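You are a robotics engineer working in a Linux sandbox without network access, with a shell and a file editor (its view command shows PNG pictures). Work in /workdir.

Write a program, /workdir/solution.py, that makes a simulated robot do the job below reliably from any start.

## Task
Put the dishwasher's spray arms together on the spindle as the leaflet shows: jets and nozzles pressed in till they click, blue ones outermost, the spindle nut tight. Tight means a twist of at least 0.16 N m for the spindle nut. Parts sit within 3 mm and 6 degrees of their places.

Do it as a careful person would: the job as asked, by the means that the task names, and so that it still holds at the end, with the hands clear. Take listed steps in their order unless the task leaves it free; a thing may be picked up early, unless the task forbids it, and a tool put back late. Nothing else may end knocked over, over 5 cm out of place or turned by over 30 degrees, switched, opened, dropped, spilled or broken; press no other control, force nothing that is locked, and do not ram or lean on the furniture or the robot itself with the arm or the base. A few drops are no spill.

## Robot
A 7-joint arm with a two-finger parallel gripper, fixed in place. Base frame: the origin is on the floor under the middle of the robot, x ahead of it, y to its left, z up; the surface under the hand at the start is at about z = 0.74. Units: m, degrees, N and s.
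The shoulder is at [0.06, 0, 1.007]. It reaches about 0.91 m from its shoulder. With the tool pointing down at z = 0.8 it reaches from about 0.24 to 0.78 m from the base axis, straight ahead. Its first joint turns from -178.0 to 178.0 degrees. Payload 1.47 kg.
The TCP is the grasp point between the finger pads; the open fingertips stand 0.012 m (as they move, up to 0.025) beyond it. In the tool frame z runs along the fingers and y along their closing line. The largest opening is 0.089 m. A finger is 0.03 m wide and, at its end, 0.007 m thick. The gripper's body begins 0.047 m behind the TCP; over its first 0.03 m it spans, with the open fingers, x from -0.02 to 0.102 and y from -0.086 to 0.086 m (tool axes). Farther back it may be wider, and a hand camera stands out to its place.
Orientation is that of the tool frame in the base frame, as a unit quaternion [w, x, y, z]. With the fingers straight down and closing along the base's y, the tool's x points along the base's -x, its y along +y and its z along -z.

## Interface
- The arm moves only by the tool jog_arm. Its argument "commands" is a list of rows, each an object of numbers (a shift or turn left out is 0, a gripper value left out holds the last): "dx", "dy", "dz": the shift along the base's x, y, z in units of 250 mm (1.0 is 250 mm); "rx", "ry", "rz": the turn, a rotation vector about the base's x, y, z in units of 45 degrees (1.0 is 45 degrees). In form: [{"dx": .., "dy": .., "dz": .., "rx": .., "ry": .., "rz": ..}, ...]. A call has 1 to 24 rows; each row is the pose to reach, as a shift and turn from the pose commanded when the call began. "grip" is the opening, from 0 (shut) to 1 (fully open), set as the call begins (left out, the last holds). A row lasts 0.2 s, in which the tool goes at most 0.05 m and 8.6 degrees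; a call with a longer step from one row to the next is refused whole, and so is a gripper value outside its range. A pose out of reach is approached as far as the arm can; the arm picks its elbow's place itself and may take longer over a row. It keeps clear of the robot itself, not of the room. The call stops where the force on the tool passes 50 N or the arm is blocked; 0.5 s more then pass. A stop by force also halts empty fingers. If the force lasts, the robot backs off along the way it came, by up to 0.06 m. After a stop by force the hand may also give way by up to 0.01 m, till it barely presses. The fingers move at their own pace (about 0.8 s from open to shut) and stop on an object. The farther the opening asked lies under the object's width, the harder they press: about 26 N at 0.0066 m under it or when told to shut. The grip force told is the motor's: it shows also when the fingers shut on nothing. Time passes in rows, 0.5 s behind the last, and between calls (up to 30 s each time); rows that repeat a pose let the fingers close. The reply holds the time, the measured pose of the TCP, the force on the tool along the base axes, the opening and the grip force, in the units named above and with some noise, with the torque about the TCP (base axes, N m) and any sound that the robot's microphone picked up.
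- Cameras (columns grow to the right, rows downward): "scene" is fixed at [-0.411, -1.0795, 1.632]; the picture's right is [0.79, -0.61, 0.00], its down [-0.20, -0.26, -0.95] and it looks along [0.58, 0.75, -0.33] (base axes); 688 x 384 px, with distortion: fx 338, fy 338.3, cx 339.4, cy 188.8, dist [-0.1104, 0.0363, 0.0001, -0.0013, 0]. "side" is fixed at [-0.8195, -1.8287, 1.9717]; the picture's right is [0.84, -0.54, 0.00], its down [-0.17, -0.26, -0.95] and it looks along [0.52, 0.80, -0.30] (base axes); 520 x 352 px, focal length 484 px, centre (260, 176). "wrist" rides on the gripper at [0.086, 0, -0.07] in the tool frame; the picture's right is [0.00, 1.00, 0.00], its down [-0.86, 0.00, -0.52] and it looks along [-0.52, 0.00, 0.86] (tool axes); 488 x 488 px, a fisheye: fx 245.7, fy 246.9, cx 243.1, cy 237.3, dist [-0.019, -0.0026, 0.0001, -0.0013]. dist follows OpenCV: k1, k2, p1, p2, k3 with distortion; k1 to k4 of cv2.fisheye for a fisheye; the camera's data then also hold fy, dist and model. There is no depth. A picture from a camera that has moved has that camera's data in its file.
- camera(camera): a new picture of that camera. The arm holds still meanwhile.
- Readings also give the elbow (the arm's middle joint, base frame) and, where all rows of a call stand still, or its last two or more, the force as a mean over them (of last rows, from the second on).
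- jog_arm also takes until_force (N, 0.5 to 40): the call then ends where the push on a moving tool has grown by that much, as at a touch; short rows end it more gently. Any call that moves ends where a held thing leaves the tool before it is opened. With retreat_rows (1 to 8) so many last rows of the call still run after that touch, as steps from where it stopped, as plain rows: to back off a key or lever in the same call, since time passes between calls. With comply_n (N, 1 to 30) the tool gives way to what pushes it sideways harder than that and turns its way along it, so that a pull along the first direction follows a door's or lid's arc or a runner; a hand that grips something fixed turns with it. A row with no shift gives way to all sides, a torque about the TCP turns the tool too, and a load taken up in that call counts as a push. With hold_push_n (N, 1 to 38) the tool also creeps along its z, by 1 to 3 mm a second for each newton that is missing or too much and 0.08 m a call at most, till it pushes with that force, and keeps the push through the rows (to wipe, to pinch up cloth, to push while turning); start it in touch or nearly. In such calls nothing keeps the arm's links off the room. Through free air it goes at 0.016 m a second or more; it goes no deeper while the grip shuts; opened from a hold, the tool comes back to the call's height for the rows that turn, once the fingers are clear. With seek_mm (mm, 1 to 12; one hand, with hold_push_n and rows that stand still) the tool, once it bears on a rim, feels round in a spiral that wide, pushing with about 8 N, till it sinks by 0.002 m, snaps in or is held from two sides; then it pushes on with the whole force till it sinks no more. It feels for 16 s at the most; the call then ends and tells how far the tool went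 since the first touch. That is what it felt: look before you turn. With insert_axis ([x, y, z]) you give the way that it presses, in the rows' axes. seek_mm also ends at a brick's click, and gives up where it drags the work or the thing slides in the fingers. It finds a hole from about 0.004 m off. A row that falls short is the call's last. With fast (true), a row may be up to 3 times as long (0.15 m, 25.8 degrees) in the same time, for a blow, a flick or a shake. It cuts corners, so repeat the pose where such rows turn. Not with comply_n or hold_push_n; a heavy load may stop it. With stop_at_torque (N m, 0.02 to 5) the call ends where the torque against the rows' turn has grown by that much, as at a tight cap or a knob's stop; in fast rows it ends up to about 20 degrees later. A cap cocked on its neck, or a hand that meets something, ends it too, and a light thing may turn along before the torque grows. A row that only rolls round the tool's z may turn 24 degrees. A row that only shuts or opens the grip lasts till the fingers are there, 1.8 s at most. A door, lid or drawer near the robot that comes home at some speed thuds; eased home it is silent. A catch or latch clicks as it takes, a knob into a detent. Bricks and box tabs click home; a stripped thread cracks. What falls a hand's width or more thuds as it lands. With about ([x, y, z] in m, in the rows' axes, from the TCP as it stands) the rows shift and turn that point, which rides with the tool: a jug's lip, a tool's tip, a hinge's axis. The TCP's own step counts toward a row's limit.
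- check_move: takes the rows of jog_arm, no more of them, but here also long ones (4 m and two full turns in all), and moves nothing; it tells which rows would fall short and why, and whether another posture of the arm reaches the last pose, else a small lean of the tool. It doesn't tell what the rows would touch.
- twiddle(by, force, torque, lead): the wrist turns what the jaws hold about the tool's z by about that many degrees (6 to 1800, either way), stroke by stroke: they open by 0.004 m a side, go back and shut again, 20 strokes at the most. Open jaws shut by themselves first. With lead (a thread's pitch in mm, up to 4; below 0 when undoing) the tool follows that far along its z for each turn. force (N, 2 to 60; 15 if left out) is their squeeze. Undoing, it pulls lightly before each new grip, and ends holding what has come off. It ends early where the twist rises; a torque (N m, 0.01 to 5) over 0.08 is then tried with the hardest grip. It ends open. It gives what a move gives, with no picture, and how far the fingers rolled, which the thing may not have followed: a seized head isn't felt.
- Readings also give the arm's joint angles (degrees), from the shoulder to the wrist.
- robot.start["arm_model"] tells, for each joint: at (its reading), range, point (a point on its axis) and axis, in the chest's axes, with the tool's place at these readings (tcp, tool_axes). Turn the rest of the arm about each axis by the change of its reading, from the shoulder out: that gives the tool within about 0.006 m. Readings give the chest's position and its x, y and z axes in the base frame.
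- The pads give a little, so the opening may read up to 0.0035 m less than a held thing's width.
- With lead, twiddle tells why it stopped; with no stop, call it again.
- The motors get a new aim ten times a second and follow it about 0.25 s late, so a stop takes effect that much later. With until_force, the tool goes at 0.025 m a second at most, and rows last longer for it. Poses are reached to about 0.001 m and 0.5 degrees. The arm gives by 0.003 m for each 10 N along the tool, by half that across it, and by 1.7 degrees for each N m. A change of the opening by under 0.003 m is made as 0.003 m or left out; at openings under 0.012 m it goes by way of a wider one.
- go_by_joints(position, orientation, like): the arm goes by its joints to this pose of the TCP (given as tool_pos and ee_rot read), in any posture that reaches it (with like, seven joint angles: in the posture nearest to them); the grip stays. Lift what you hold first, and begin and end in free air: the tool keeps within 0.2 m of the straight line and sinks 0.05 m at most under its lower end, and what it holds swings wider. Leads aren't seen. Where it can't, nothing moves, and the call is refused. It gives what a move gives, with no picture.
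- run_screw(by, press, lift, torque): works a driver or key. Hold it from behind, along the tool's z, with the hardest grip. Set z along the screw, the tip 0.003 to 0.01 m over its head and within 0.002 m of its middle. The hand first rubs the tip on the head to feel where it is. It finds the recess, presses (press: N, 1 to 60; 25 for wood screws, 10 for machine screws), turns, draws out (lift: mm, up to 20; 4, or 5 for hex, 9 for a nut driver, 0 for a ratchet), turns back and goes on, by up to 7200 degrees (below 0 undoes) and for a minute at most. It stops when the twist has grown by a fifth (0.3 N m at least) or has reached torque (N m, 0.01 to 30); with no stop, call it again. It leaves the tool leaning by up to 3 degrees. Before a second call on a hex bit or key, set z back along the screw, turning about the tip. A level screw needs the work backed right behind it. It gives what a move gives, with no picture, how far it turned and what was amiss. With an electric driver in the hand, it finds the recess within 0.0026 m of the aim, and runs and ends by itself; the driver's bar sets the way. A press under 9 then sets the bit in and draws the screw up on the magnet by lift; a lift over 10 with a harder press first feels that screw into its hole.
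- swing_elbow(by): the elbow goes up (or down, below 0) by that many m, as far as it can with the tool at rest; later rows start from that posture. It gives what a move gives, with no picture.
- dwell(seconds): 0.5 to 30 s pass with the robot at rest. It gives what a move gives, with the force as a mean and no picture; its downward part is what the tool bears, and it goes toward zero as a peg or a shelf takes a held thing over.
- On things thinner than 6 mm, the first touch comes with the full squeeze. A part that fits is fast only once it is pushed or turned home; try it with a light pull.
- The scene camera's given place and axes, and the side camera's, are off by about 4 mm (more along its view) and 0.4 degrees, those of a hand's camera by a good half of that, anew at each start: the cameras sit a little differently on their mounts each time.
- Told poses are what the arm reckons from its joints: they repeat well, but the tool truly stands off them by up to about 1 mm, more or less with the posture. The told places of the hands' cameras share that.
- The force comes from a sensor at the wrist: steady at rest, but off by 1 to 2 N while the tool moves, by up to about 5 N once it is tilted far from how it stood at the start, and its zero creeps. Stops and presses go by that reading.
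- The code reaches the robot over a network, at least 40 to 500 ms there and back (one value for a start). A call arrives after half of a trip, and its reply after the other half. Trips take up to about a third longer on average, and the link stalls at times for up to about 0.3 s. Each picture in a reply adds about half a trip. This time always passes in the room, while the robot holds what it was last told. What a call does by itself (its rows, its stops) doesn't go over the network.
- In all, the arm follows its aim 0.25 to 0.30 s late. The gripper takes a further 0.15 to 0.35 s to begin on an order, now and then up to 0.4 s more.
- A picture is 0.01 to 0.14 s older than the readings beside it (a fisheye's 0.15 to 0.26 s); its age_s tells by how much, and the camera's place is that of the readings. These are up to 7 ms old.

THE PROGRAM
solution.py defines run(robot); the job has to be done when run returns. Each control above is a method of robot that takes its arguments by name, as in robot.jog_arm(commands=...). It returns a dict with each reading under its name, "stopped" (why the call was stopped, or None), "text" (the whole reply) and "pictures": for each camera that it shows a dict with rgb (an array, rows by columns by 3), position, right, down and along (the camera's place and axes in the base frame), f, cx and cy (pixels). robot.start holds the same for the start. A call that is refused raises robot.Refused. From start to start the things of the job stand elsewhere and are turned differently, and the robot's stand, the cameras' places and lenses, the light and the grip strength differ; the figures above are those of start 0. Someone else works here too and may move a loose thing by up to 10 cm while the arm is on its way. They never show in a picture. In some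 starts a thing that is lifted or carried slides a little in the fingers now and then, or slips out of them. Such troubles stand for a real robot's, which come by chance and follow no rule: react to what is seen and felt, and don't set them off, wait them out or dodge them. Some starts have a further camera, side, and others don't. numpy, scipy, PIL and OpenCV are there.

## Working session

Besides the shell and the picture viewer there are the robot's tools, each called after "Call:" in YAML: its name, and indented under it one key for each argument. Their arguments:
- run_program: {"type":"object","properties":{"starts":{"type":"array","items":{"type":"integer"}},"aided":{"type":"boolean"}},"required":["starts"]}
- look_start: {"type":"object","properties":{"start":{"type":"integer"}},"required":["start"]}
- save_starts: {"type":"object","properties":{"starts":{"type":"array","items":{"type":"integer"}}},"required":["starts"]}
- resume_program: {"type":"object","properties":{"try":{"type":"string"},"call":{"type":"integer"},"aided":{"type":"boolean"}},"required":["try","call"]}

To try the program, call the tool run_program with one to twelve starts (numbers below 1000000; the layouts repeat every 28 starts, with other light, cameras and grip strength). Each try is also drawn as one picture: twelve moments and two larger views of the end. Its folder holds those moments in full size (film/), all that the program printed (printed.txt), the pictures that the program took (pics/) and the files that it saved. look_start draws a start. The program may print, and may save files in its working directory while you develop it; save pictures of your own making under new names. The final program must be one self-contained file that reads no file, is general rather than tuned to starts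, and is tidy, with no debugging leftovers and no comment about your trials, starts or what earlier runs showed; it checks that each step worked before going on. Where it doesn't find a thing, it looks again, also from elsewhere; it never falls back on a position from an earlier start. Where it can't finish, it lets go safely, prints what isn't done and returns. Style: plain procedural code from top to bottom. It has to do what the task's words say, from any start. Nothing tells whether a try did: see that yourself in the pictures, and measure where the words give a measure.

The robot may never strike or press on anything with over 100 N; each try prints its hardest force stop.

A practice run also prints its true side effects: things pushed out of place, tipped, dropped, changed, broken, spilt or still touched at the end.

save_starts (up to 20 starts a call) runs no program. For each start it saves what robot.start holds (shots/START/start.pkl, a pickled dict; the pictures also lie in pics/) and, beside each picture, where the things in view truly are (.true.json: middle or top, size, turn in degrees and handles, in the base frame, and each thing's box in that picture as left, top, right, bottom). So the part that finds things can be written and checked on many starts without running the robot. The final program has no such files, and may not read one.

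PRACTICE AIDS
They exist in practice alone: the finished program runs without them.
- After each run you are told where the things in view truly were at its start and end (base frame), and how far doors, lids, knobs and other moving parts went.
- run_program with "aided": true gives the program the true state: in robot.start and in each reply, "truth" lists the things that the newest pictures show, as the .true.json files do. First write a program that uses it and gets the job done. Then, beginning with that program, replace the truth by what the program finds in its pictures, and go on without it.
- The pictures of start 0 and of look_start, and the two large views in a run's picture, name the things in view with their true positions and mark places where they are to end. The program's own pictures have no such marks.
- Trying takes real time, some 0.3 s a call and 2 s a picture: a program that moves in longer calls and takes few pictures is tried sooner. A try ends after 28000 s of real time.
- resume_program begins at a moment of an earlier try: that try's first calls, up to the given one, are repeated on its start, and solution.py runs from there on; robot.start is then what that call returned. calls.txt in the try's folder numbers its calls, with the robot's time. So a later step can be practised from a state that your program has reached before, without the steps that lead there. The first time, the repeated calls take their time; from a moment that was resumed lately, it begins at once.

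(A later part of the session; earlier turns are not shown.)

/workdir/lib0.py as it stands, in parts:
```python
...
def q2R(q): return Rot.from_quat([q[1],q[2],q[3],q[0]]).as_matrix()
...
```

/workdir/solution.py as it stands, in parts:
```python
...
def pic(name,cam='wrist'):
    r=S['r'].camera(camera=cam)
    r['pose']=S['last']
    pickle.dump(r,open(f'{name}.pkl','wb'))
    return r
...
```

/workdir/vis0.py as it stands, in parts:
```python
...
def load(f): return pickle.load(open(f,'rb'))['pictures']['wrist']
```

View /workdir/tmp/a.png

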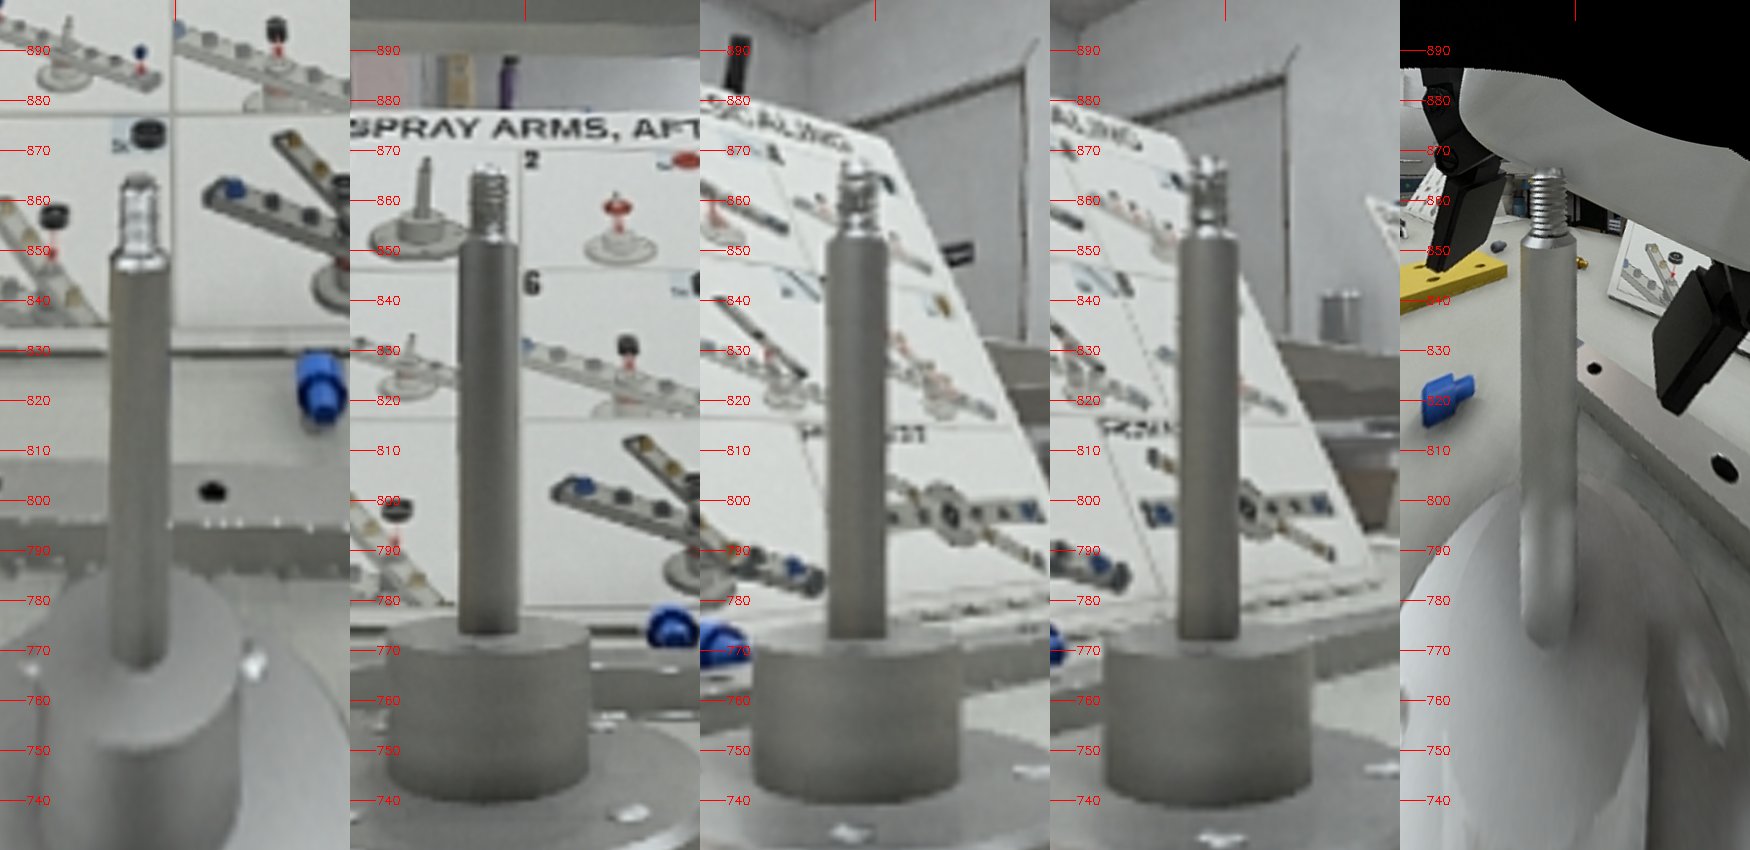

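```bash
cd /workdir; python3 - <<'E'
import pickle,numpy as np
from scipy.spatial.transform import Rotation as Rot
np.set_printoptions(precision=4,suppress=True,linewidth=150)
for s in (0,3,7,19):
    st=pickle.load(open(f'shots/{s}/start.pkl','rb')); m=st['arm_model']
    P=np.array(m['point']);A=np.array(m['axis']);t=np.array(m['tcp']);T=np.array(m['tool_axes'])
    for j in range(7):
        R=Rot.from_rotvec(-A[j]/np.linalg.norm(A[j])*np.radians(m['at'][j])).as_matrix(); o=P[j].copy()
        P[j+1:]=(P[j+1:]-o)@R.T+o; A[j+1:]=A[j+1:]@R.T; t=R@(t-o)+o; T=T@R.T
    print(np.hstack([P,A]),t,T,st['chest position'])
for s in range(28):
    st=pickle.load(open(f'shots/{s}/start.pkl','rb')); c=st['pictures']['wrist']; q=st['ee_rot']
    R=Rot.from_quat([q[1],q[2],q[3],q[0]]).as_matrix()
    print(s,st['chest position'],st['arm_model']['point'][0],R.T@(c['position']-st['tool_pos']),R.T@c['along'],c['f'],c['fy'],c['cx'],c['cy'],c['dist'],c['age_s'])
E
```

```text
[[ 0.06    0.      0.      0.      0.      1.    ]
 [ 0.06    0.      0.     -0.0001  1.      0.    ]
 [ 0.06    0.      0.293  -0.     -0.      1.    ]
 [ 0.1125  0.0001  0.2931 -0.0002  1.     -0.    ]
 [ 0.035   0.      0.6356 -0.     -0.      0.9999]
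 [ 0.035   0.      0.6356 -0.0002  1.      0.    ]
 [-0.0409  0.      0.7326 -0.     -0.      1.    ]] [-0.0409  0.0001  0.8823] [[-1.     -0.0002 -0.    ]
 [ 0.0002 -1.     -0.    ]
 [-0.     -0.      1.    ]] [-0.0002, -0.0, 1.007]
[[ 0.06    0.      0.      0.      0.      1.    ]
 [ 0.06    0.      0.     -0.      1.      0.    ]
 [ 0.06   -0.      0.293   0.      0.      1.    ]
 [ 0.1125  0.      0.293   0.0001  1.     -0.    ]
 [ 0.035  -0.      0.6354 -0.      0.0001  1.    ]
 [ 0.035  -0.      0.6354 -0.0001  1.      0.    ]
 [-0.041   0.      0.7324 -0.0001 -0.0001  1.    ]] [-0.041   0.0001  0.8822] [[-1.     -0.     -0.0001]
 [ 0.     -1.     -0.0001]
 [-0.0001 -0.0001  1.    ]] [0.0, 0.0, 1.0071]
[[ 0.06    0.      0.      0.      0.      1.    ]
 [ 0.06    0.      0.      0.      1.      0.    ]
 [ 0.06    0.      0.293   0.     -0.      1.    ]
 [ 0.1126  0.      0.293   0.0001  1.      0.    ]
 [ 0.035  -0.      0.6355  0.     -0.0001  1.0001]
 [ 0.035  -0.      0.6355  0.0001  1.      0.0001]
 [-0.0409 -0.0001  0.7325 -0.     -0.0001  1.    ]] [-0.0409 -0.0001  0.8823] [[-1.      0.0001 -0.    ]
 [-0.0001 -1.     -0.0001]
 [-0.     -0.0001  1.    ]] [0.0, 0.0002, 1.007]
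[[ 0.06    0.      0.      0.      0.      1.    ]
 [ 0.06    0.      0.      0.      1.      0.    ]
 [ 0.06   -0.      0.293  -0.0001  0.      1.    ]
 [ 0.1124 -0.      0.2931 -0.0001  1.      0.    ]
 [ 0.035  -0.      0.6356  0.      0.0001  1.    ]
 [ 0.035  -0.      0.6356 -0.      1.     -0.    ]
 [-0.041   0.      0.7326 -0.0001 -0.      1.    ]] [-0.041  -0.      0.8824] [[-1.     -0.0001 -0.0001]
 [ 0.0001 -1.     -0.    ]
 [-0.0001 -0.      1.    ]] [0.0002, -0.0, 1.007]
0 [-0.0002, -0.0, 1.007] [0.06, 0.0, 0.0] [ 0.0863 -0.0001 -0.0697] [-0.517   0.0001  0.856 ] 245.7 246.9 243.1 237.3 [-0.019  -0.0026  0.0001 -0.0013] 0.237
1 [0.0001, -0.0, 1.0071] [0.06, 0.0, 0.0] [ 0.0855 -0.0005 -0.0697] [-0.5168  0.0004  0.8561] 245.7 246.9 243.1 237.3 [-0.019  -0.0026  0.0001 -0.0013] 0.188
2 [0.0, 0.0, 1.0069] [0.06, 0.0, 0.0] [ 0.086   0.0006 -0.0693] [-0.5177 -0.0017  0.8556] 245.7 246.9 243.1 237.3 [-0.019  -0.0026  0.0001 -0.0013] 0.184
3 [0.0, 0.0, 1.0071] [0.06, 0.0, 0.0] [ 0.0862 -0.0006 -0.0691] [-0.5185  0.0003  0.855 ] 245.7 246.9 243.1 237.3 [-0.019  -0.0026  0.0001 -0.0013] 0.227
4 [-0.0001, -0.0, 1.0069] [0.06, 0.0, 0.0] [ 0.0865 -0.0002 -0.0697] [-0.5177  0.0001  0.8556] 245.7 246.9 243.1 237.3 [-0.019  -0.0026  0.0001 -0.0013] 0.156
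5 [0.0, -0.0001, 1.0069] [0.06, 0.0, 0.0] [ 0.0859 -0.0002 -0.0695] [-0.5176 -0.0012  0.8556] 245.7 246.9 243.1 237.3 [-0.019  -0.0026  0.0001 -0.0013] 0.21
6 [0.0001, -0.0, 1.0069] [0.06, 0.0, 0.0] [ 0.0856 -0.0008 -0.0694] [-0.5162 -0.0023  0.8565] 245.7 246.9 243.1 237.3 [-0.019  -0.0026  0.0001 -0.0013] 0.205
7 [0.0, 0.0002, 1.007] [0.06, 0.0, 0.0] [ 0.0856  0.0005 -0.0698] [-0.5165  0.0002  0.8563] 245.7 246.9 243.1 237.3 [-0.019  -0.0026  0.0001 -0.0013] 0.202
8 [-0.0001, -0.0, 1.007] [0.06, 0.0, 0.0] [ 0.0854  0.0005 -0.0695] [-0.5165  0.0021  0.8563] 245.7 246.9 243.1 237.3 [-0.019  -0.0026  0.0001 -0.0013] 0.237
9 [-0.0, -0.0, 1.0069] [0.06, 0.0, 0.0] [ 0.0865  0.0002 -0.0696] [-0.5183 -0.0014  0.8552] 245.7 246.9 243.1 237.3 [-0.019  -0.0026  0.0001 -0.0013] 0.238
10 [-0.0002, 0.0, 1.007] [0.06, 0.0, 0.0] [ 0.0855 -0.0007 -0.0693] [-0.5182 -0.0013  0.8553] 245.7 246.9 243.1 237.3 [-0.019  -0.0026  0.0001 -0.0013] 0.172
11 [0.0002, 0.0, 1.0069] [0.06, 0.0, 0.0] [ 0.0855  0.0007 -0.0697] [-0.5174 -0.0002  0.8557] 245.7 246.9 243.1 237.3 [-0.019  -0.0026  0.0001 -0.0013] 0.21
12 [0.0001, 0.0, 1.0071] [0.06, 0.0, 0.0] [ 0.0848  0.     -0.0692] [-0.5172  0.0015  0.8558] 245.7 246.9 243.1 237.3 [-0.019  -0.0026  0.0001 -0.0013] 0.172
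13 [-0.0, 0.0, 1.0069] [0.06, 0.0, 0.0] [ 0.0863  0.0001 -0.0698] [-0.5177 -0.0001  0.8556] 245.7 246.9 243.1 237.3 [-0.019  -0.0026  0.0001 -0.0013] 0.169
14 [-0.0, 0.0001, 1.0071] [0.06, 0.0, 0.0] [ 0.086   0.0007 -0.0696] [-0.5178 -0.0012  0.8555] 245.7 246.9 243.1 237.3 [-0.019  -0.0026  0.0001 -0.0013] 0.158
15 [0.0001, -0.0001, 1.0069] [0.06, 0.0, 0.0] [ 0.0859  0.0008 -0.0695] [-0.5169 -0.0006  0.856 ] 245.7 246.9 243.1 237.3 [-0.019  -0.0026  0.0001 -0.0013] 0.207
16 [-0.0, 0.0001, 1.0069] [0.06, 0.0, 0.0] [ 0.0858  0.0005 -0.0694] [-0.5176  0.0006  0.8556] 245.7 246.9 243.1 237.3 [-0.019  -0.0026  0.0001 -0.0013] 0.226
17 [0.0001, -0.0002, 1.0069] [0.06, 0.0, 0.0] [ 0.0861 -0.0004 -0.0695] [-0.5157 -0.0008  0.8567] 245.7 246.9 243.1 237.3 [-0.019  -0.0026  0.0001 -0.0013] 0.187
18 [-0.0, -0.0, 1.0069] [0.06, 0.0, 0.0] [ 0.0852 -0.     -0.0695] [-0.519   0.0002  0.8548] 245.7 246.9 243.1 237.3 [-0.019  -0.0026  0.0001 -0.0013] 0.181
19 [0.0002, -0.0, 1.007] [0.06, 0.0, 0.0] [ 0.0857  0.0004 -0.0696] [-0.5183  0.0009  0.8552] 245.7 246.9 243.1 237.3 [-0.019  -0.0026  0.0001 -0.0013] 0.202
20 [0.0, -0.0001, 1.0071] [0.06, 0.0, 0.0] [ 0.085   0.     -0.0698] [-0.5171 -0.0011  0.8559] 245.7 246.9 243.1 237.3 [-0.019  -0.0026  0.0001 -0.0013] 0.186
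21 [0.0, 0.0, 1.007] [0.06, 0.0, 0.0] [ 0.085   0.0001 -0.0693] [-0.5179  0.0005  0.8555] 245.7 246.9 243.1 237.3 [-0.019  -0.0026  0.0001 -0.0013] 0.214
22 [-0.0001, -0.0001, 1.007] [0.06, 0.0, 0.0] [ 0.0854 -0.0003 -0.0694] [-0.5162  0.0001  0.8564] 245.7 246.9 243.1 237.3 [-0.019  -0.0026  0.0001 -0.0013] 0.222
23 [-0.0001, 0.0, 1.0071] [0.06, 0.0, 0.0] [ 0.085   0.0003 -0.0694] [-0.5184 -0.      0.8551] 245.7 246.9 243.1 237.3 [-0.019  -0.0026  0.0001 -0.0013] 0.18
24 [0.0001, -0.0001, 1.007] [0.06, 0.0, 0.0] [ 0.0852 -0.0005 -0.0698] [-0.5183  0.0001  0.8553] 245.7 246.9 243.1 237.3 [-0.019  -0.0026  0.0001 -0.0013] 0.249
25 [-0.0002, 0.0001, 1.0068] [0.06, 0.0, 0.0] [ 0.0849  0.0001 -0.0692] [-0.5183 -0.0023  0.8552] 245.7 246.9 243.1 237.3 [-0.019  -0.0026  0.0001 -0.0013] 0.245
26 [-0.0002, 0.0001, 1.0069] [0.06, 0.0, 0.0] [ 0.0851  0.0004 -0.0701] [-0.5162 -0.0017  0.8564] 245.7 246.9 243.1 237.3 [-0.019  -0.0026  0.0001 -0.0013] 0.226
27 [-0.0001, 0.0002, 1.007] [0.06, 0.0, 0.0] [ 0.0865  0.     -0.0696] [-0.5157  0.0017  0.8567] 245.7 246.9 243.1 237.3 [-0.019  -0.0026  0.0001 -0.0013] 0.187
```

```bash
cd /workdir; cat > kin.py <<'E'
import numpy as np
from scipy.spatial.transform import Rotation as Rot
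SHOULDER=np.array([0.06,0,1.007])
UPPER=np.array([0.0525,0,0.293]); FORE=np.array([-0.0775,0,0.3425]); HAND=np.array([-0.076,0,0.2468])
LOW=np.array([-175,-116,-175,-3,-175,-95,-175.]); HIGH=np.array([175,118,175,181,175,178,175.])
def rot(axis,deg):
    a=np.radians(np.asarray(deg,float)); c,s=np.cos(a),np.sin(a); i,j=[(1,2),(2,0),(0,1)][axis]
    R=np.zeros(a.shape+(3,3)); R[...,axis,axis]=1; R[...,i,i]=c;R[...,j,j]=c;R[...,j,i]=s;R[...,i,j]=-s
    return R
def unit(v): return v/np.maximum(np.linalg.norm(v,axis=-1,keepdims=True),1e-12)
def forward(q):
    q=np.asarray(q,float)
    R3=rot(2,q[...,0])@rot(1,q[...,1])@rot(2,q[...,2]); e=SHOULDER+R3@UPPER
    R4=R3@rot(1,q[...,3]); w=e+R4@FORE
    R6=R4@rot(2,q[...,4])@rot(1,q[...,5]); p=w+R6@HAND
    return p,R6@rot(2,q[...,6]+180),e,w,R4,R6
def postures(p,R,step=4):
    q7=np.arange(-172,173,step,dtype=float)
    R6=R@rot(2,-q7-180); d=p-R6@HAND-SHOULDER; L=np.linalg.norm(d,axis=1)
    a,b=np.linalg.norm(UPPER),np.linalg.norm(FORE)
    c=(L**2-a*a-b*b)/(2*a*b); ok=np.abs(c)<1
    q4=np.degrees(np.arccos(np.clip(c,-1,1))+np.arctan2(UPPER[0],UPPER[2])-np.arctan2(FORE[0],FORE[2]))
    w=unit(UPPER+rot(1,q4)@FORE); n=unit(d)
    ey=np.array([0,1.,0]); B=np.stack([w,np.cross(ey,w),np.broadcast_to(ey,w.shape)],-1)
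    f=np.einsum('nij,ni->nj',B,rot(1,q4)[:,:,2])
    y6=R6[:,:,1]; along=np.sum(y6*n,1); u=unit(y6-along[:,None]*n); v=np.cross(n,u)
    k=-f[:,0]*along/(f[:,1]*np.sqrt(np.maximum(1-along**2,1e-12))+1e-15); ok&=np.abs(k)<1
    out=[]
    for sg in (1,-1):
        m=k[:,None]*u+sg*np.sqrt(np.maximum(1-k*k,0))[:,None]*v
        R3=np.stack([n,m,np.cross(n,m)],-1)@B.transpose(0,2,1)
        W=(R3@rot(1,q4)).transpose(0,2,1)@R6
        q5=np.degrees(np.arctan2(-W[:,0,1],W[:,1,1])); q6=np.degrees(np.arctan2(-W[:,2,0],W[:,2,2]))
        for s2 in (1,-1):
            q1=np.degrees(np.arctan2(s2*R3[:,1,2],s2*R3[:,0,2])); q2=s2*np.degrees(np.arccos(np.clip(R3[:,2,2],-1,1)))
            q3=np.degrees(np.arctan2(s2*R3[:,2,1],-s2*R3[:,2,0]))
            out.append(np.stack([q1,q2,q3,q4,q5,q6,q7],1)[ok])
    q=np.concatenate(out)
    return q[np.all((q>LOW)&(q<HIGH),1)]
E
python3 - <<'E'
from kin import *
import pickle,time
from lib0 import q2R
np.set_printoptions(precision=4,suppress=True,linewidth=150)
for i in range(0,25,2):
    r=pickle.load(open(f'runs/006_start0/g{i}.pkl','rb')); c=r['pictures']['wrist']; s=r['pose']; R=q2R(s['ee_rot'])
    p,Rf,e,w,_,_=forward(s['joint angles'])
    t=time.time();Q=postures(p,Rf);t=time.time()-t
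    pp,RR=forward(Q)[:2]
    print(i,(p-s['tool_pos'])*1e3,Rot.from_matrix(Rf@R.T).as_rotvec(degrees=True),R.T@(c['position']-s['tool_pos']),R.T@c['along'],len(Q),np.abs(pp-p).max().round(6),np.abs(RR-Rf).max().round(6),np.abs(Q-s['joint angles']).max(1).min().round(1),round(t,4))
E
```

```text
0 [ 0.0791 -0.1525 -0.4927] [-0.0613  0.0151 -0.0383] [ 0.0861 -0.0004 -0.0696] [-0.5178  0.      0.8555] 28 0.0 0.0 9.0 0.0012
2 [0.4303 0.1886 0.4443] [-0.0394  0.0537  0.0428] [ 0.0864 -0.0003 -0.0696] [-0.515  -0.0017  0.8571] 105 0.0 0.0 3.1 0.0009
4 [ 0.265   0.8628 -0.2803] [ 0.0239 -0.0489  0.1474] [ 0.086  -0.001  -0.0697] [-0.5167  0.0007  0.8562] 243 0.0 0.0 0.6 0.0008
6 [-0.1682 -0.6601  0.0706] [ 0.0451 -0.0639 -0.0191] [ 0.0862 -0.0007 -0.07  ] [-0.5178  0.0013  0.8556] 73 0.0 0.0 1.4 0.0007
8 [-0.586  -0.523  -0.4238] [ 0.0355  0.0067 -0.0726] [ 0.087  -0.0003 -0.0701] [-0.5175 -0.0005  0.8557] 113 0.0 0.0 10.2 0.0007
10 [ 0.4132 -0.1106  0.4724] [-0.0648 -0.0157  0.0049] [ 0.087  -0.0001 -0.0702] [-0.518  -0.0006  0.8554] 87 0.0 0.0 113.4 0.0007
12 [ 0.5182 -0.282   0.1797] [ 0.0976 -0.075   0.0393] [ 0.0867 -0.0008 -0.0702] [-0.5176  0.001   0.8556] 128 0.0 0.0 18.2 0.0007
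14 [ 0.0462 -0.4977  0.0247] [ 0.0677 -0.0377 -0.0628] [ 0.0867 -0.0005 -0.0699] [-0.5186  0.0012  0.855 ] 83 0.0 0.0 1.4 0.0007
16 [-0.0847  0.1968 -0.0803] [ 0.0647  0.0531 -0.0336] [ 0.0865 -0.0002 -0.0702] [-0.5174 -0.0008  0.8558] 51 0.0 0.0 2.2 0.0007
18 [-0.5435 -0.0039 -0.4745] [ 0.0592 -0.005   0.0394] [ 0.0865 -0.0012 -0.0696] [-0.5173  0.0006  0.8558] 211 0.0 0.0 4.9 0.0006
20 [-0.1363 -0.242  -0.1985] [-0.0074  0.0544 -0.0452] [ 0.0858 -0.001  -0.0698] [-0.5161 -0.0008  0.8565] 120 0.0 0.0 118.8 0.0007
22 [ 0.2202 -0.2192  0.0214] [ 0.006  -0.0961 -0.0781] [ 0.086  -0.0009 -0.0694] [-0.5174  0.0002  0.8557] 130 0.0 0.0 2.2 0.0007
24 [ 0.2202 -0.2192  0.0214] [ 0.006  -0.0961 -0.0781] [ 0.0859 -0.0009 -0.0694] [-0.5175  0.0001  0.8557] 130 0.0 0.0 2.2 0.0006
```

```bash
cd /workdir; python3 - <<'E'
from kin import *
np.set_printoptions(precision=0,suppress=True,linewidth=150)
def tool(yaw,pitch): return rot(2,yaw)@rot(1,180-pitch)@rot(2,180)
print(tool(0,75).round(2))
for p in ([0.63,-0.36,0.825],[0.63,0,0.825],[0.68,-0.1,0.825]):
  for yaw in (-90,-60,-45,-30,0,30,45,60):
    R=tool(yaw,75); Q=postures(np.array(p),R,2)
    _,_,e,w,_,_=forward(Q); m=np.minimum(Q-LOW,HIGH-Q).min(1)
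    for fam in (1,-1):
        k=np.where((Q[:,5]*fam>0)&(np.abs(Q[:,2])<90))[0]
        if len(k)==0: continue
        sc=np.minimum(m[k],45)+e[k,2]*150+np.minimum(w[k,2],0.86)*500
        b=k[sc.argmax()]; print(p,yaw,Q[b],'margin %.0f elbow %.2f wrist %.3f'%(m[b],e[b,2],w[b,2]))
E
```

```text
[[ 0.  0.  1.]
 [ 0. -1.  0.]
 [ 1.  0. -0.]]
[0.63, -0.36, 0.825] -90 [ 20.  63. -49.  92. -54.  41. 130.] margin 45 elbow 1.11 wrist 0.936
[0.63, -0.36, 0.825] -60 [ -55.   44.   35.  112. -141.   65.  142.] margin 33 elbow 1.19 wrist 0.947
[0.63, -0.36, 0.825] -60 [  2.  62. -21. 102.  56. -50.  -4.] margin 45 elbow 1.10 wrist 0.816
[0.63, -0.36, 0.825] -45 [ -46.   37.   19.  114. -158.   49.  158.] margin 17 elbow 1.21 wrist 0.957
[0.63, -0.36, 0.825] -45 [ 16.  73. -52. 116.  17. -49.  48.] margin 45 elbow 1.06 wrist 0.840
[0.63, -0.36, 0.825] -30 [-80.  82.  63. 114.  -2. -60. -66.] margin 35 elbow 1.02 wrist 0.859
[0.63, -0.36, 0.825] 0 [  -7.   48.  -41.  111.  138.   72. -138.] margin 37 elbow 1.17 wrist 0.943
[0.63, -0.36, 0.825] 0 [-65.  63.  17.  95. -66. -51.  14.] margin 44 elbow 1.09 wrist 0.818
[0.63, -0.36, 0.825] 30 [ -78.   60.   39.   87.   58.   51. -130.] margin 45 elbow 1.12 wrist 0.936
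[0.63, -0.36, 0.825] 45 [ -56.   64.    7.   64.   68.   83. -128.] margin 47 elbow 1.09 wrist 0.934
[0.63, 0, 0.825] -90 [ 46.  60. -33.  82. -40.  80. 130.] margin 45 elbow 1.11 wrist 0.936
[0.63, 0, 0.825] -60 [ 76.  65. -64. 117. -41.  32. 130.] margin 45 elbow 1.11 wrist 0.936
[0.63, 0, 0.825] -60 [ 52.  76. -40.  78. 134. -53. -48.] margin 41 elbow 1.04 wrist 0.840
[0.63, 0, 0.825] -45 [ -40.   59.   64.  128. -135.  103.  136.] margin 39 elbow 1.14 wrist 0.942
[0.63, 0, 0.825] -45 [ 59.  67. -38. 106. 100. -42. -16.] margin 51 elbow 1.08 wrist 0.818
[0.63, 0, 0.825] -30 [ -39.   41.   53.  135. -141.   81.  144.] margin 31 elbow 1.21 wrist 0.948
[0.63, 0, 0.825] -30 [ 56.  60. -35. 127.  57. -49.  18.] margin 46 elbow 1.12 wrist 0.819
[0.63, 0, 0.825] 0 [  84.   85.  -71.  136. -175.   51. -100.] margin 0 elbow 1.02 wrist 0.902
[0.63, 0, 0.825] 0 [ 55.  81. -61. 136.   5. -76.  66.] margin 19 elbow 1.03 wrist 0.859
[0.63, 0, 0.825] 30 [  39.   41.  -53.  135.  141.   81. -144.] margin 31 elbow 1.21 wrist 0.948
[0.63, 0, 0.825] 30 [-56.  60.  35. 127. -57. -49. -18.] margin 46 elbow 1.12 wrist 0.819
[0.63, 0, 0.825] 45 [  40.   59.  -64.  128.  135.  103. -136.] margin 39 elbow 1.14 wrist 0.942
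[0.63, 0, 0.825] 45 [ -59.   67.   38.  106. -100.  -42.   16.] margin 51 elbow 1.08 wrist 0.818
[0.63, 0, 0.825] 60 [ -76.   65.   64.  117.   41.   32. -130.] margin 45 elbow 1.11 wrist 0.936
[0.63, 0, 0.825] 60 [ -52.   76.   40.   78. -134.  -53.   48.] margin 41 elbow 1.04 wrist 0.840
[0.68, -0.1, 0.825] -90 [ 27.  60. -23.  76. -54.  78. 130.] margin 45 elbow 1.11 wrist 0.936
[0.68, -0.1, 0.825] -60 [ -38.   60.   57.  110. -130.  100.  134.] margin 41 elbow 1.13 wrist 0.940
[0.68, -0.1, 0.825] -60 [ 36.  74. -32.  75. 116. -50. -42.] margin 44 elbow 1.04 wrist 0.834
[0.68, -0.1, 0.825] -45 [ -41.   49.   50.  120. -137.   82.  138.] margin 37 elbow 1.17 wrist 0.943
[0.68, -0.1, 0.825] -45 [ 33.  62. -25. 104.  73. -49.  -8.] margin 46 elbow 1.10 wrist 0.816
[0.68, -0.1, 0.825] -30 [ -34.   36.   34.  124. -149.   62.  150.] margin 25 elbow 1.22 wrist 0.952
[0.68, -0.1, 0.825] -30 [ 51.  73. -54. 125.  29. -43.  48.] margin 45 elbow 1.06 wrist 0.840
[0.68, -0.1, 0.825] 0 [   6.   31.  -18.  125.  165.   52. -164.] margin 10 elbow 1.23 wrist 0.959
[0.68, -0.1, 0.825] 0 [-66.  80.  62. 127.  -9. -57. -66.] margin 38 elbow 1.03 wrist 0.859
[0.68, -0.1, 0.825] 30 [  24.   53.  -53.  119.  136.   87. -136.] margin 39 elbow 1.16 wrist 0.942
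[0.68, -0.1, 0.825] 30 [-55.  65.  29.  99. -84. -46.  14.] margin 49 elbow 1.09 wrist 0.818
[0.68, -0.1, 0.825] 45 [   6.   50.  -41.  106.  115.   91. -140.] margin 35 elbow 1.16 wrist 0.945
[0.68, -0.1, 0.825] 45 [ -51.   77.   32.   67. -121.  -54.   48.] margin 41 elbow 1.03 wrist 0.840
[0.68, -0.1, 0.825] 60 [ -61.   59.   42.   93.   50.   56. -130.] margin 45 elbow 1.12 wrist 0.936
```

```bash
cd /workdir; ls runs/004_start0/film; python3 - <<'E'
import cv2,numpy as np,glob,pickle
fs=sorted(glob.glob('runs/004_start0/film/*'))
print(cv2.imread(fs[0]).shape)
ims=[]
for s in (0,3,5,8,12,17):
    st=pickle.load(open(f'shots/{s}/start.pkl','rb'))
    for cam in ('scene','side'):
        c=st['pictures'][cam]; d=np.array(st['tool_pos'])+[0,0,0.1]-c['position']; z=d@c['along']; x=d@c['right']/z;y=d@c['down']/z
        k=1+c['dist'][0]*(x*x+y*y) if 'dist' in c else 1
        u=c['cx']+c['f']*x*k;v=c['cy']+c['f']*y*k; w=int(0.45*c['f']/z)
        ims.append(cv2.resize(cv2.getRectSubPix(c['rgb'][:,:,::-1].copy(),(w,w),(u,v)),(400,400),interpolation=cv2.INTER_CUBIC))
cv2.imwrite('tmp/a.png',np.vstack([np.hstack(ims[r*4:r*4+4]) for r in range(3)]))
E
```

```text
00_0s.png
01_5s.png
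02_5s.png
03_11s.png
04_17s.png
05_17s.png
06_22s.png
07_22s.png
08_27s.png
09_33s.png
10_33s.png
11_36s.png
(400, 640, 3)
```

View /workdir/tmp/a.png

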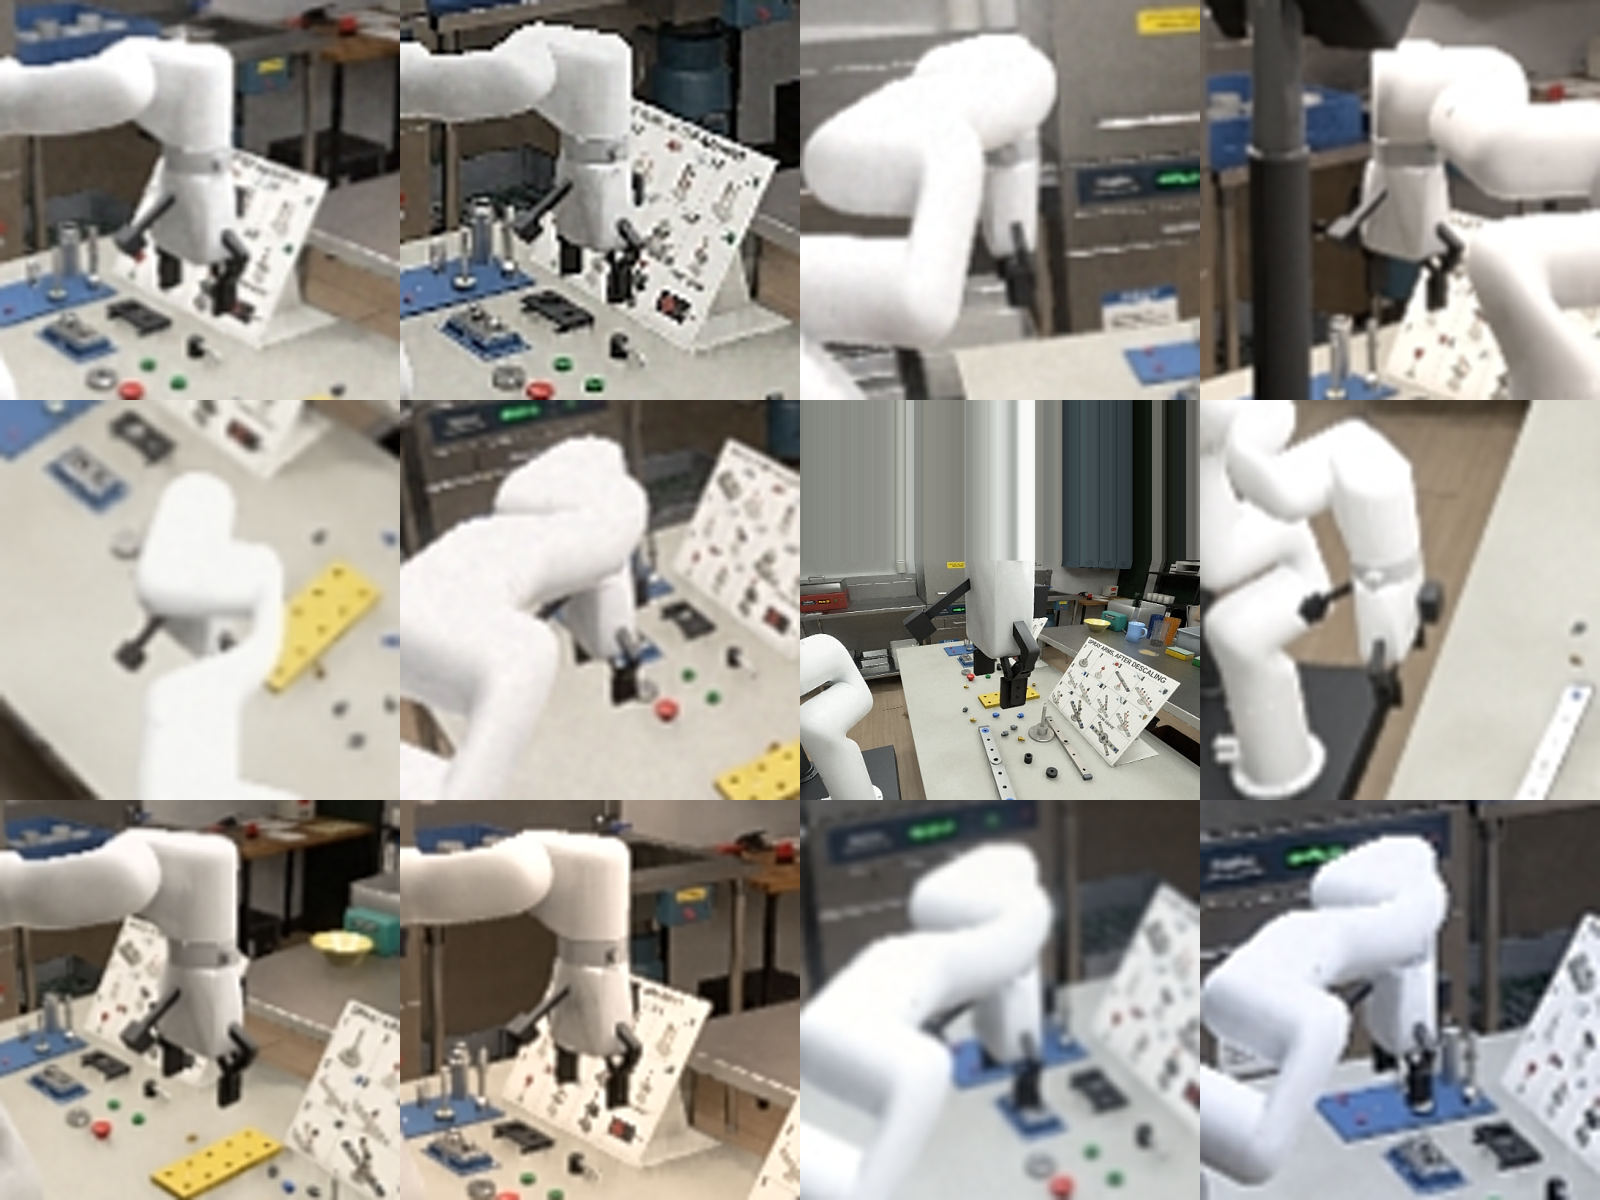

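```bash
cd /workdir; cat > mot.py <<'E'
import pickle, time, cv2
TABLE=0.74; UP=np.array([0,0,1.]); FULL=0.0888
W={'solids':{}, 'load':np.zeros((0,4))}
class Trouble(Exception): pass
def tool(yaw,pitch=0.,roll=0.):
    return rot(2,yaw)@rot(0,roll)@rot(1,180-pitch)@rot(2,180)
def turn_of(R): return Rot.from_matrix(R).as_rotvec(degrees=True)
def pose():
    r=W['now']; w,x,y,z=r['ee_rot']
    return np.array(r['tool_pos']),Rot.from_quat([x,y,z,w]).as_matrix()
def joints(): return np.array(W['now']['joint angles'])
def tip_of(width): return np.sqrt(0.055**2-(width/2-0.009)**2)-0.030
def box(centre,half,R=np.eye(3),round_=0.): return (np.array(centre,float),R,np.array(half,float),round_)
def post(xy,radius,top,foot=TABLE): return box([xy[0],xy[1],(top+foot)/2],[0,0,(top-foot)/2],round_=radius)
def hand_balls(width):
    t,h=tip_of(width),width/2; b=[]
    for s in (1,-1):
        b+=[(x,s*(h+.0035),t-z,.0037) for x in np.linspace(-.012,.012,5) for z in np.arange(.003,.04,.006)]
        b+=[(x,s*(h+y),t-z,r) for x in (-.008,0,.008) for y,z,r in ((.005,.024,.006),(.007,.034,.007),(.011,.046,.009),(.025,.061,.011))]
        b+=[(0,s*(h+.027),t-.075,.015)]
    b+=[(0,y,-.066,.022) for y in (-.04,-.02,0,.02,.04)]+[(0,y,-.093,.032) for y in (-.025,0,.025)]
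    b+=[(0,0,-.125,.042),(0,0,-.16,.046),(0,0,-.2,.046),(0,0,-.245,.05),(.09,0,-.078,.022),(.06,0,-.105,.018)]
    return np.array(b)
def gaps(points,radii,skip=()):
    least=np.full(points.shape[:-2],1.)
    for name,(c,R,half,rd) in W['solids'].items():
        if name in skip: continue
        d=np.abs((points-c)@R)-half
        flat=np.hypot(np.maximum(d[...,0],0),np.maximum(d[...,1],0))+np.minimum(d[...,:2].max(-1),0)-rd
        g=np.hypot(np.maximum(flat,0),np.maximum(d[...,2],0))+np.minimum(np.maximum(flat,d[...,2]),0)
        least=np.minimum(least,(g-radii).min(-1))
    return least
def hand_gap(p,R,width,skip=(),load=False):
    b=hand_balls(width)
    if load: b=np.vstack([b,W['load']])
    return gaps(p[...,None,:]+b[:,:3]@np.swapaxes(R,-1,-2),b[:,3],skip)
def arm_gap(q):
    p,R,e,w,R4,R6=forward(q); f=R4[...,2]; y=R6[...,1]
    pts=np.stack([w,w+.05*y,w-.05*y,w-.07*f,w-.14*f,w-.21*f,(w-.21*f+e)/2,e],-2)
    return gaps(pts,np.array([.05,.045,.045,.055,.055,.055,.06,.07]))
def strain(q):
    room=np.minimum(q-LOW,HIGH-q); e=forward(q)[2]
    return (np.sum((np.maximum(45-room,0)/20)**2,-1)+(np.maximum(30-np.abs(q[...,5]),0)/12)**2+(np.maximum(48-q[...,3],0)/10)**2
        +(q[...,2]/70)**2+(q[...,0]/120)**2+np.maximum(1.12-e[...,2],0)*10+(q[...,5]<0)*1.5+(np.maximum(0.04-arm_gap(q),0)/0.01)**2)
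def best_posture(p,R,near=None,pull=1/150):
    q=postures(p,R,2)
    if not len(q): return None,np.inf
    s=strain(q); c=s if near is None else s+np.linalg.norm(q-near,axis=1)*pull
    return q[c.argmin()],s[c.argmin()]
def call(name,**kw):
    W['now']=r=getattr(W['robot'],name)(**kw); return r
def by_joints(q):
    p,R=forward(q)[:2]; x,y,z,w=Rot.from_matrix(R).as_quat()
    r=call('go_by_joints',position=p.tolist(),orientation=[float(v) for v in (w,x,y,z)],like=q.tolist())
    print('  gbj',np.round(q),'->',np.round(joints()-q,1),np.round((pose()[0]-p)*1e3,1),r['stopped'],r['time_s'])
    return r
def sweep_gap(a,b):
    q=np.linspace(a,b,int(np.abs(b-a).max()/3)+3); p,R=forward(q)[:2]
    return min(hand_gap(p,R,W['now']['width'],load=True).min(),arm_gap(q).min())
def row(d,rv): return dict(zip(('dx','dy','dz','rx','ry','rz'),[float(v) for v in np.r_[d*4,rv/45]]))
def line(p,R=None,step=0.04,hold=1,**kw):
    p=np.array(p,float)
    if R is None: R=pose()[1]
    while True:
        p0,R0=pose(); d=p-p0; rv=turn_of(R@R0.T)
        n=int(max(1,np.ceil(np.linalg.norm(d)/step),np.ceil(np.linalg.norm(rv)/8))); m=min(n,24-hold)
        rows=[row(d*i/n,rv*i/n) for i in range(1,m+1)]
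        r=call('jog_arm',commands=rows+rows[-1:]*hold,**kw)
        if r['stopped'] or 'until_force' in kw: return r
        if np.linalg.norm(pose()[0]-p0-d*m/n)>0.004: raise Trouble('fell short '+r['text'])
        if m==n: return r
def goto(p,R,q=None):
    p=np.array(p,float)
    if q is None: q,s=best_posture(p,R,joints())
    if q is None: raise Trouble('no posture')
    if sweep_gap(joints(),q)>0.015: return by_joints(q)
    p0,R0=pose()
    for z in (0.93,0.98,1.04):
        a=best_posture(np.r_[p0[:2],max(z,p0[2])],R0,joints(),1/10)[0]; b=best_posture(np.r_[p[:2],max(z,p[2])],R,q,1/10)[0]
        if a is not None and b is not None and sweep_gap(a,b)>0.02:
            if z>p0[2]: line(np.r_[p0[:2],z])
            by_joints(b); return line(p,R)
    raise Trouble('no way')
def pic(name,cam='wrist'):
    r=W['robot'].camera(camera=cam); r['pose']=W['now']; pickle.dump(r,open(f'{name}.pkl','wb')); return r
def aim(at,dist,yaw,pitch=31.15,roll=0):
    R=tool(yaw,pitch,roll); return np.array(at)-R@(np.array([0.0857,0,-0.0695])+dist*np.array([-0.517,0,0.856])),R
def setup(robot,sp,leaf=0.81):
    W['robot']=robot; W['now']=robot.start
    S=W['solids']; S['table']=box([0.65,0,0.64],[0.42,1.5,0.1])
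    S['foot']=post(sp,0.046,0.748); S['boss']=post(sp,0.02,0.774); S['shaft']=post(sp,0.006,0.867)
    S['rack']=box([sp[0],sp[1]+0.27,0.748],[0.13,0.045,0.008])
    R=rot(1,30.); S['leaf']=box(np.array([leaf,sp[1]-0.1,0.74])+R@[0.05,0,0.152],[0.05,0.24,0.156],R)
    for t in robot.start.get('truth',[]):
        if 'arm' in t['name'] and 'leaf' not in t['name']: S[t['name']]=box(t['centre'],np.array(t['size'])/2,rot(2,t['yaw']))
        elif 'leaf' not in t['name']: S[t['name']+str(t['centre'])]=post(t['centre'],max(t['size'][:2])/2+0.003*(t['tilt']>45),t['foot_top_z'][1])
E
cat > p.py <<'E'
def run(robot):
    np.set_printoptions(suppress=True,linewidth=150)
    setup(robot,[0.65,-0.21],0.80)
    k=0
    def shot(p,R):
        nonlocal k
        g=hand_gap(p,R,FULL); q,s=best_posture(p,R,joints())
        print(k,'gap',round(float(g),4),'strain',round(s,2))
        if g>0.004 and s<12:
            goto(p,R,q); call('dwell',seconds=0.5); pic(f'g{k}')
        k+=1
    for yaw,pitch,dist in [(0,31,.28),(90,20,.25),(-90,20,.25),(150,0,.22),(-140,0,.22),(0,0,.2),(45,31,.17),(-45,50,.17),(0,31,.17)]:
        shot(*aim([0.62,0.06,0.755],dist,yaw,pitch))
    shot(*aim([0.519,-0.226,0.76],0.18,0))
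    shot(*aim([0.519,-0.12,0.76],0.14,0))
    shot(*aim([0.519,-0.226,0.76],0.14,0,0))
    shot(*aim([0.717,-0.284,0.755],0.17,-30,31))
    shot(*aim([0.459,-0.454,0.745],0.135,0))
    shot(*aim([0.407,-0.228,0.76],0.135,0))
    shot(*aim([0.631,-0.366,0.75],0.135,0))
    shot(*aim([0.445,0.002,0.75],0.13,37))
    shot(*aim([0.445,0.002,0.75],0.13,37,0))
    shot(*aim([0.445,0.002,0.75],0.13,-143,0))
    shot(*aim([0.591,0.185,0.75],0.13,27))
    shot(*aim([0.664,-0.11,0.75],0.13,-60))
    goto([0.35,0.1,0.80],tool(0,31))
    for g in (1,0.7,0.45,0.2,0.0):
        r=line(pose()[0],grip=g,hold=6); print(r['width']); pic(f'f{g}')
E
cat kin.py mot.py p.py > solution.py
```

```text
(no output)
```

Call:
run_program:
  starts: [0]
  aided: true

```text
start 0: the program ran to its end; ended at 169 s after 93 calls; force stops 0; side effects: none; picture: runs/007_start0/film.png
truly, at the start (base frame, m): bearing ring middle [0.459, -0.454, 0.745], turned 16.0 degrees; wide wash arm middle [0.519, -0.226, 0.752], turned -89.0 degrees; spacer sleeve middle [0.407, -0.228, 0.752], turned 156.0 degrees; narrow rinse arm middle [0.717, -0.284, 0.749], turned -93.0 degrees; blue drive jet middle [0.664, -0.11, 0.749], turned -27.0 degrees; grey wash jet middle [0.583, -0.058, 0.749], turned -177.0 degrees; grey wash jet middle [0.664, 0.171, 0.749], turned 47.0 degrees; grey wash jet middle [0.445, 0.002, 0.749], turned 37.0 degrees; grey wash jet middle [0.819, 0.11, 0.749], turned 9.0 degrees; brass rinse nozzle middle [0.623, -0.298, 0.747], turned -172.0 degrees; brass rinse nozzle middle [0.591, 0.185, 0.747], turned -63.0 degrees; brass rinse nozzle middle [0.578, -0.003, 0.747], turned 42.0 degrees; spindle nut middle [0.631, -0.366, 0.749], turned 73.0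 degrees
truly, at the end (base frame, m): bearing ring middle [0.459, -0.454, 0.745], turned 16.0 degrees; wide wash arm middle [0.519, -0.226, 0.752], turned -89.0 degrees; spacer sleeve middle [0.407, -0.228, 0.752], turned 156.0 degrees; narrow rinse arm middle [0.717, -0.284, 0.749], turned -93.0 degrees; blue drive jet middle [0.664, -0.11, 0.749], turned -27.0 degrees; grey wash jet middle [0.583, -0.058, 0.749], turned -177.0 degrees; grey wash jet middle [0.664, 0.171, 0.749], turned 47.0 degrees; grey wash jet middle [0.445, 0.002, 0.749], turned 37.0 degrees; brass rinse nozzle middle [0.591, 0.185, 0.747], turned -63.0 degrees; brass rinse nozzle middle [0.578, -0.003, 0.747], turned 42.0 degrees; spindle nut middle [0.631, -0.366, 0.749], turned 73.0 degrees; red knob middle [0.55, 0.285, 0.754], turned -90.0 degrees; lock collar middle [0.55, 0.365, 0.749], turned -90.0 degrees; portion ring middle [0.64, 0.285, 0.746], turned -90.0 degrees; portion ring middle [0.64, 0.365, 0.746], turned -90.0 degrees
.1
3 gap 0.105 strain 0.19
  gbj [ -11.   20.   21.  108.   -9.   53. -136.] -> [-0.2 -0.1  0.2  0.1 -0.3 -0.1  0.2] [-0.2 -0.   0.1] None 22.5
4 gap 0.105 strain 0.3
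  gbj [ 24.  20. -22. 108.   9.  53. 138.] -> [-0.9  0.1  1.  -0.4 -0.4  0.4  0.3] [0.1 0.1 0.3] None 30.4
5 gap 0.088 strain 0.0
  gbj [ 6. 28.  0. 98. -0. 54.  6.] -> [-1.5  0.   1.8 -0.  -1.1  0.1  0.6] [-0.4 -0.   0.3] None 35.5
6 gap 0.0476 strain 0.1
  gbj [  18.   18.  -18.  127.   67.   29. -102.] -> [-2.3 -0.4  2.5  0.2 -0.5 -0.8  0.3] [-0.7  0.3 -0.2] None 40.1
7 gap 0.0308 strain 0.19
  gbj [ 18.   7.   8. 125. -68.  52. 118.] -> [ 1.5 -0.  -1.5 -0.1  0.6 -0.2 -0.5] [-0.3 -0.1 -0. ] None 48.1
8 gap 0.0477 strain 1.4
  gbj [-83.  34.  94. 132. -72.  37.  58.] -> [-0.1 -2.  -0.5  0.   1.6 -1.5 -0.6] [ 0.7  0.  -0. ] None 56.3
9 gap 0.0589 strain 1.65
  gbj [ -31.   11.  -14.  114. -140.  -39.  108.] -> [ 0.3 -0.2 -0.4  0.3  0.1  0.4 -0.1] [-0.1 -0.2  0.1] None 64.3
10 gap 0.0231 strain 2.21
  gbj [  2.  17. -37. 148. -69. -28.  42.] -> [-2.9 -0.4  2.8  0.   0.1  0.7 -0.5] [-0.2  0.3 -0.8] None 69.4
11 gap 0.0329 strain 0.04
  gbj [-18.   8. -10. 114.   2.  58. -28.] -> [ 4.1  0.2 -4.3 -0.1  0.8 -0.  -0.6] [ 0.  -0.3 -0.3] None 77.2
12 gap 0.0004 strain 0.65
13 gap 0.0185 strain 0.18
  gbj [-47.  14. -13. 112.  43.  45. -88.] -> [ 3.4  0.4 -3.8 -0.4  1.   0.9 -0.6] [ 0.  -0.6  0.2] None 84.2
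14 gap 0.0335 strain 2.64
  gbj [  66.   58. -130.  148.   73.   82.  -94.] -> [ 0.2 -0.1 -0.2  0.2  0.1 -0.2 -0.2] [-0.1  0.2  0.3] None 93.2
15 gap 0.0235 strain 0.19
  gbj [ -3.  28. -42. 102.  57.  45. -76.] -> [-1.8 -0.6  2.3 -0.1 -1.4 -0.7  0.7] [1.  0.3 0.1] None 101.2
16 gap 0.0185 strain 2.69
  gbj [   4.   -6.  -31.  136. -141.  -42.   88.] -> [-5.3  0.1  5.   0.3  0.8 -0.1 -1. ] [-0.3  0.3 -0.2] None 111.1
17 gap 0.0307 strain 0.5
  gbj [-15. -17.  12. 140.   4.  56. -42.] -> [ 0.8  0.1 -0.7 -0.1 -0.5  0.   0.2] [ 0.5 -0.2  0.5] None 121.7
18 gap 0.0251 strain 0.6
  gbj [ 21.   6. -19. 143.   4.  31. 142.] -> [-3.8 -0.1  3.6 -0.  -0.8 -0.1  0.6] [ 0.2 -0.2 -0.1] None 129.7
19 gap 0.0151 strain 1.1
  gbj [-70.  61. 113. 123. -71.  65.  36.] -> [-1.1 -2.1 -0.3  0.1  1.7 -1.9 -0.6] [-0.2 -0.4  0.5] None 138.0
20 gap 0.0185 strain 0.06
  gbj [-19.  17.  21. 109. -46.  48.  90.] -> [-0.3 -0.   0.3  0.1 -0.3 -0.1  0.2] [ 0.5 -0.1  0.8] None 146.3
  gbj [  59.  -24.  -51.  170. -109.   23.  110.] -> [-1.6  0.7  1.6 -0.1 -0.  -0.7  0.5] [ 0.4 -0.6  0.5] None 152.9
0.0888
0.0621
0.04
0.0179
0.0
```

```bash
cd /workdir; python3 - <<'E'
from vis0 import *
L=lambda n: load(f'runs/007_start0/{n}.pkl')
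ims=[L(n)['rgb'][:,:,::-1] for n in ['g0','g3','g8','g9','g10','g11','f1','f0.2']]
cv2.imwrite('tmp/a.png',np.vstack([np.hstack(ims[r*4:r*4+4]) for r in range(2)]))
ims=[cv2.resize(L(f'g{n}')['rgb'][187:287,193:293,::-1],(400,400),interpolation=cv2.INTER_CUBIC) for n in range(13,21)]
cv2.imwrite('tmp/b.png',np.vstack([np.hstack(ims[r*4:r*4+4]) for r in range(2)]))
E
```

```text
(no output)
```

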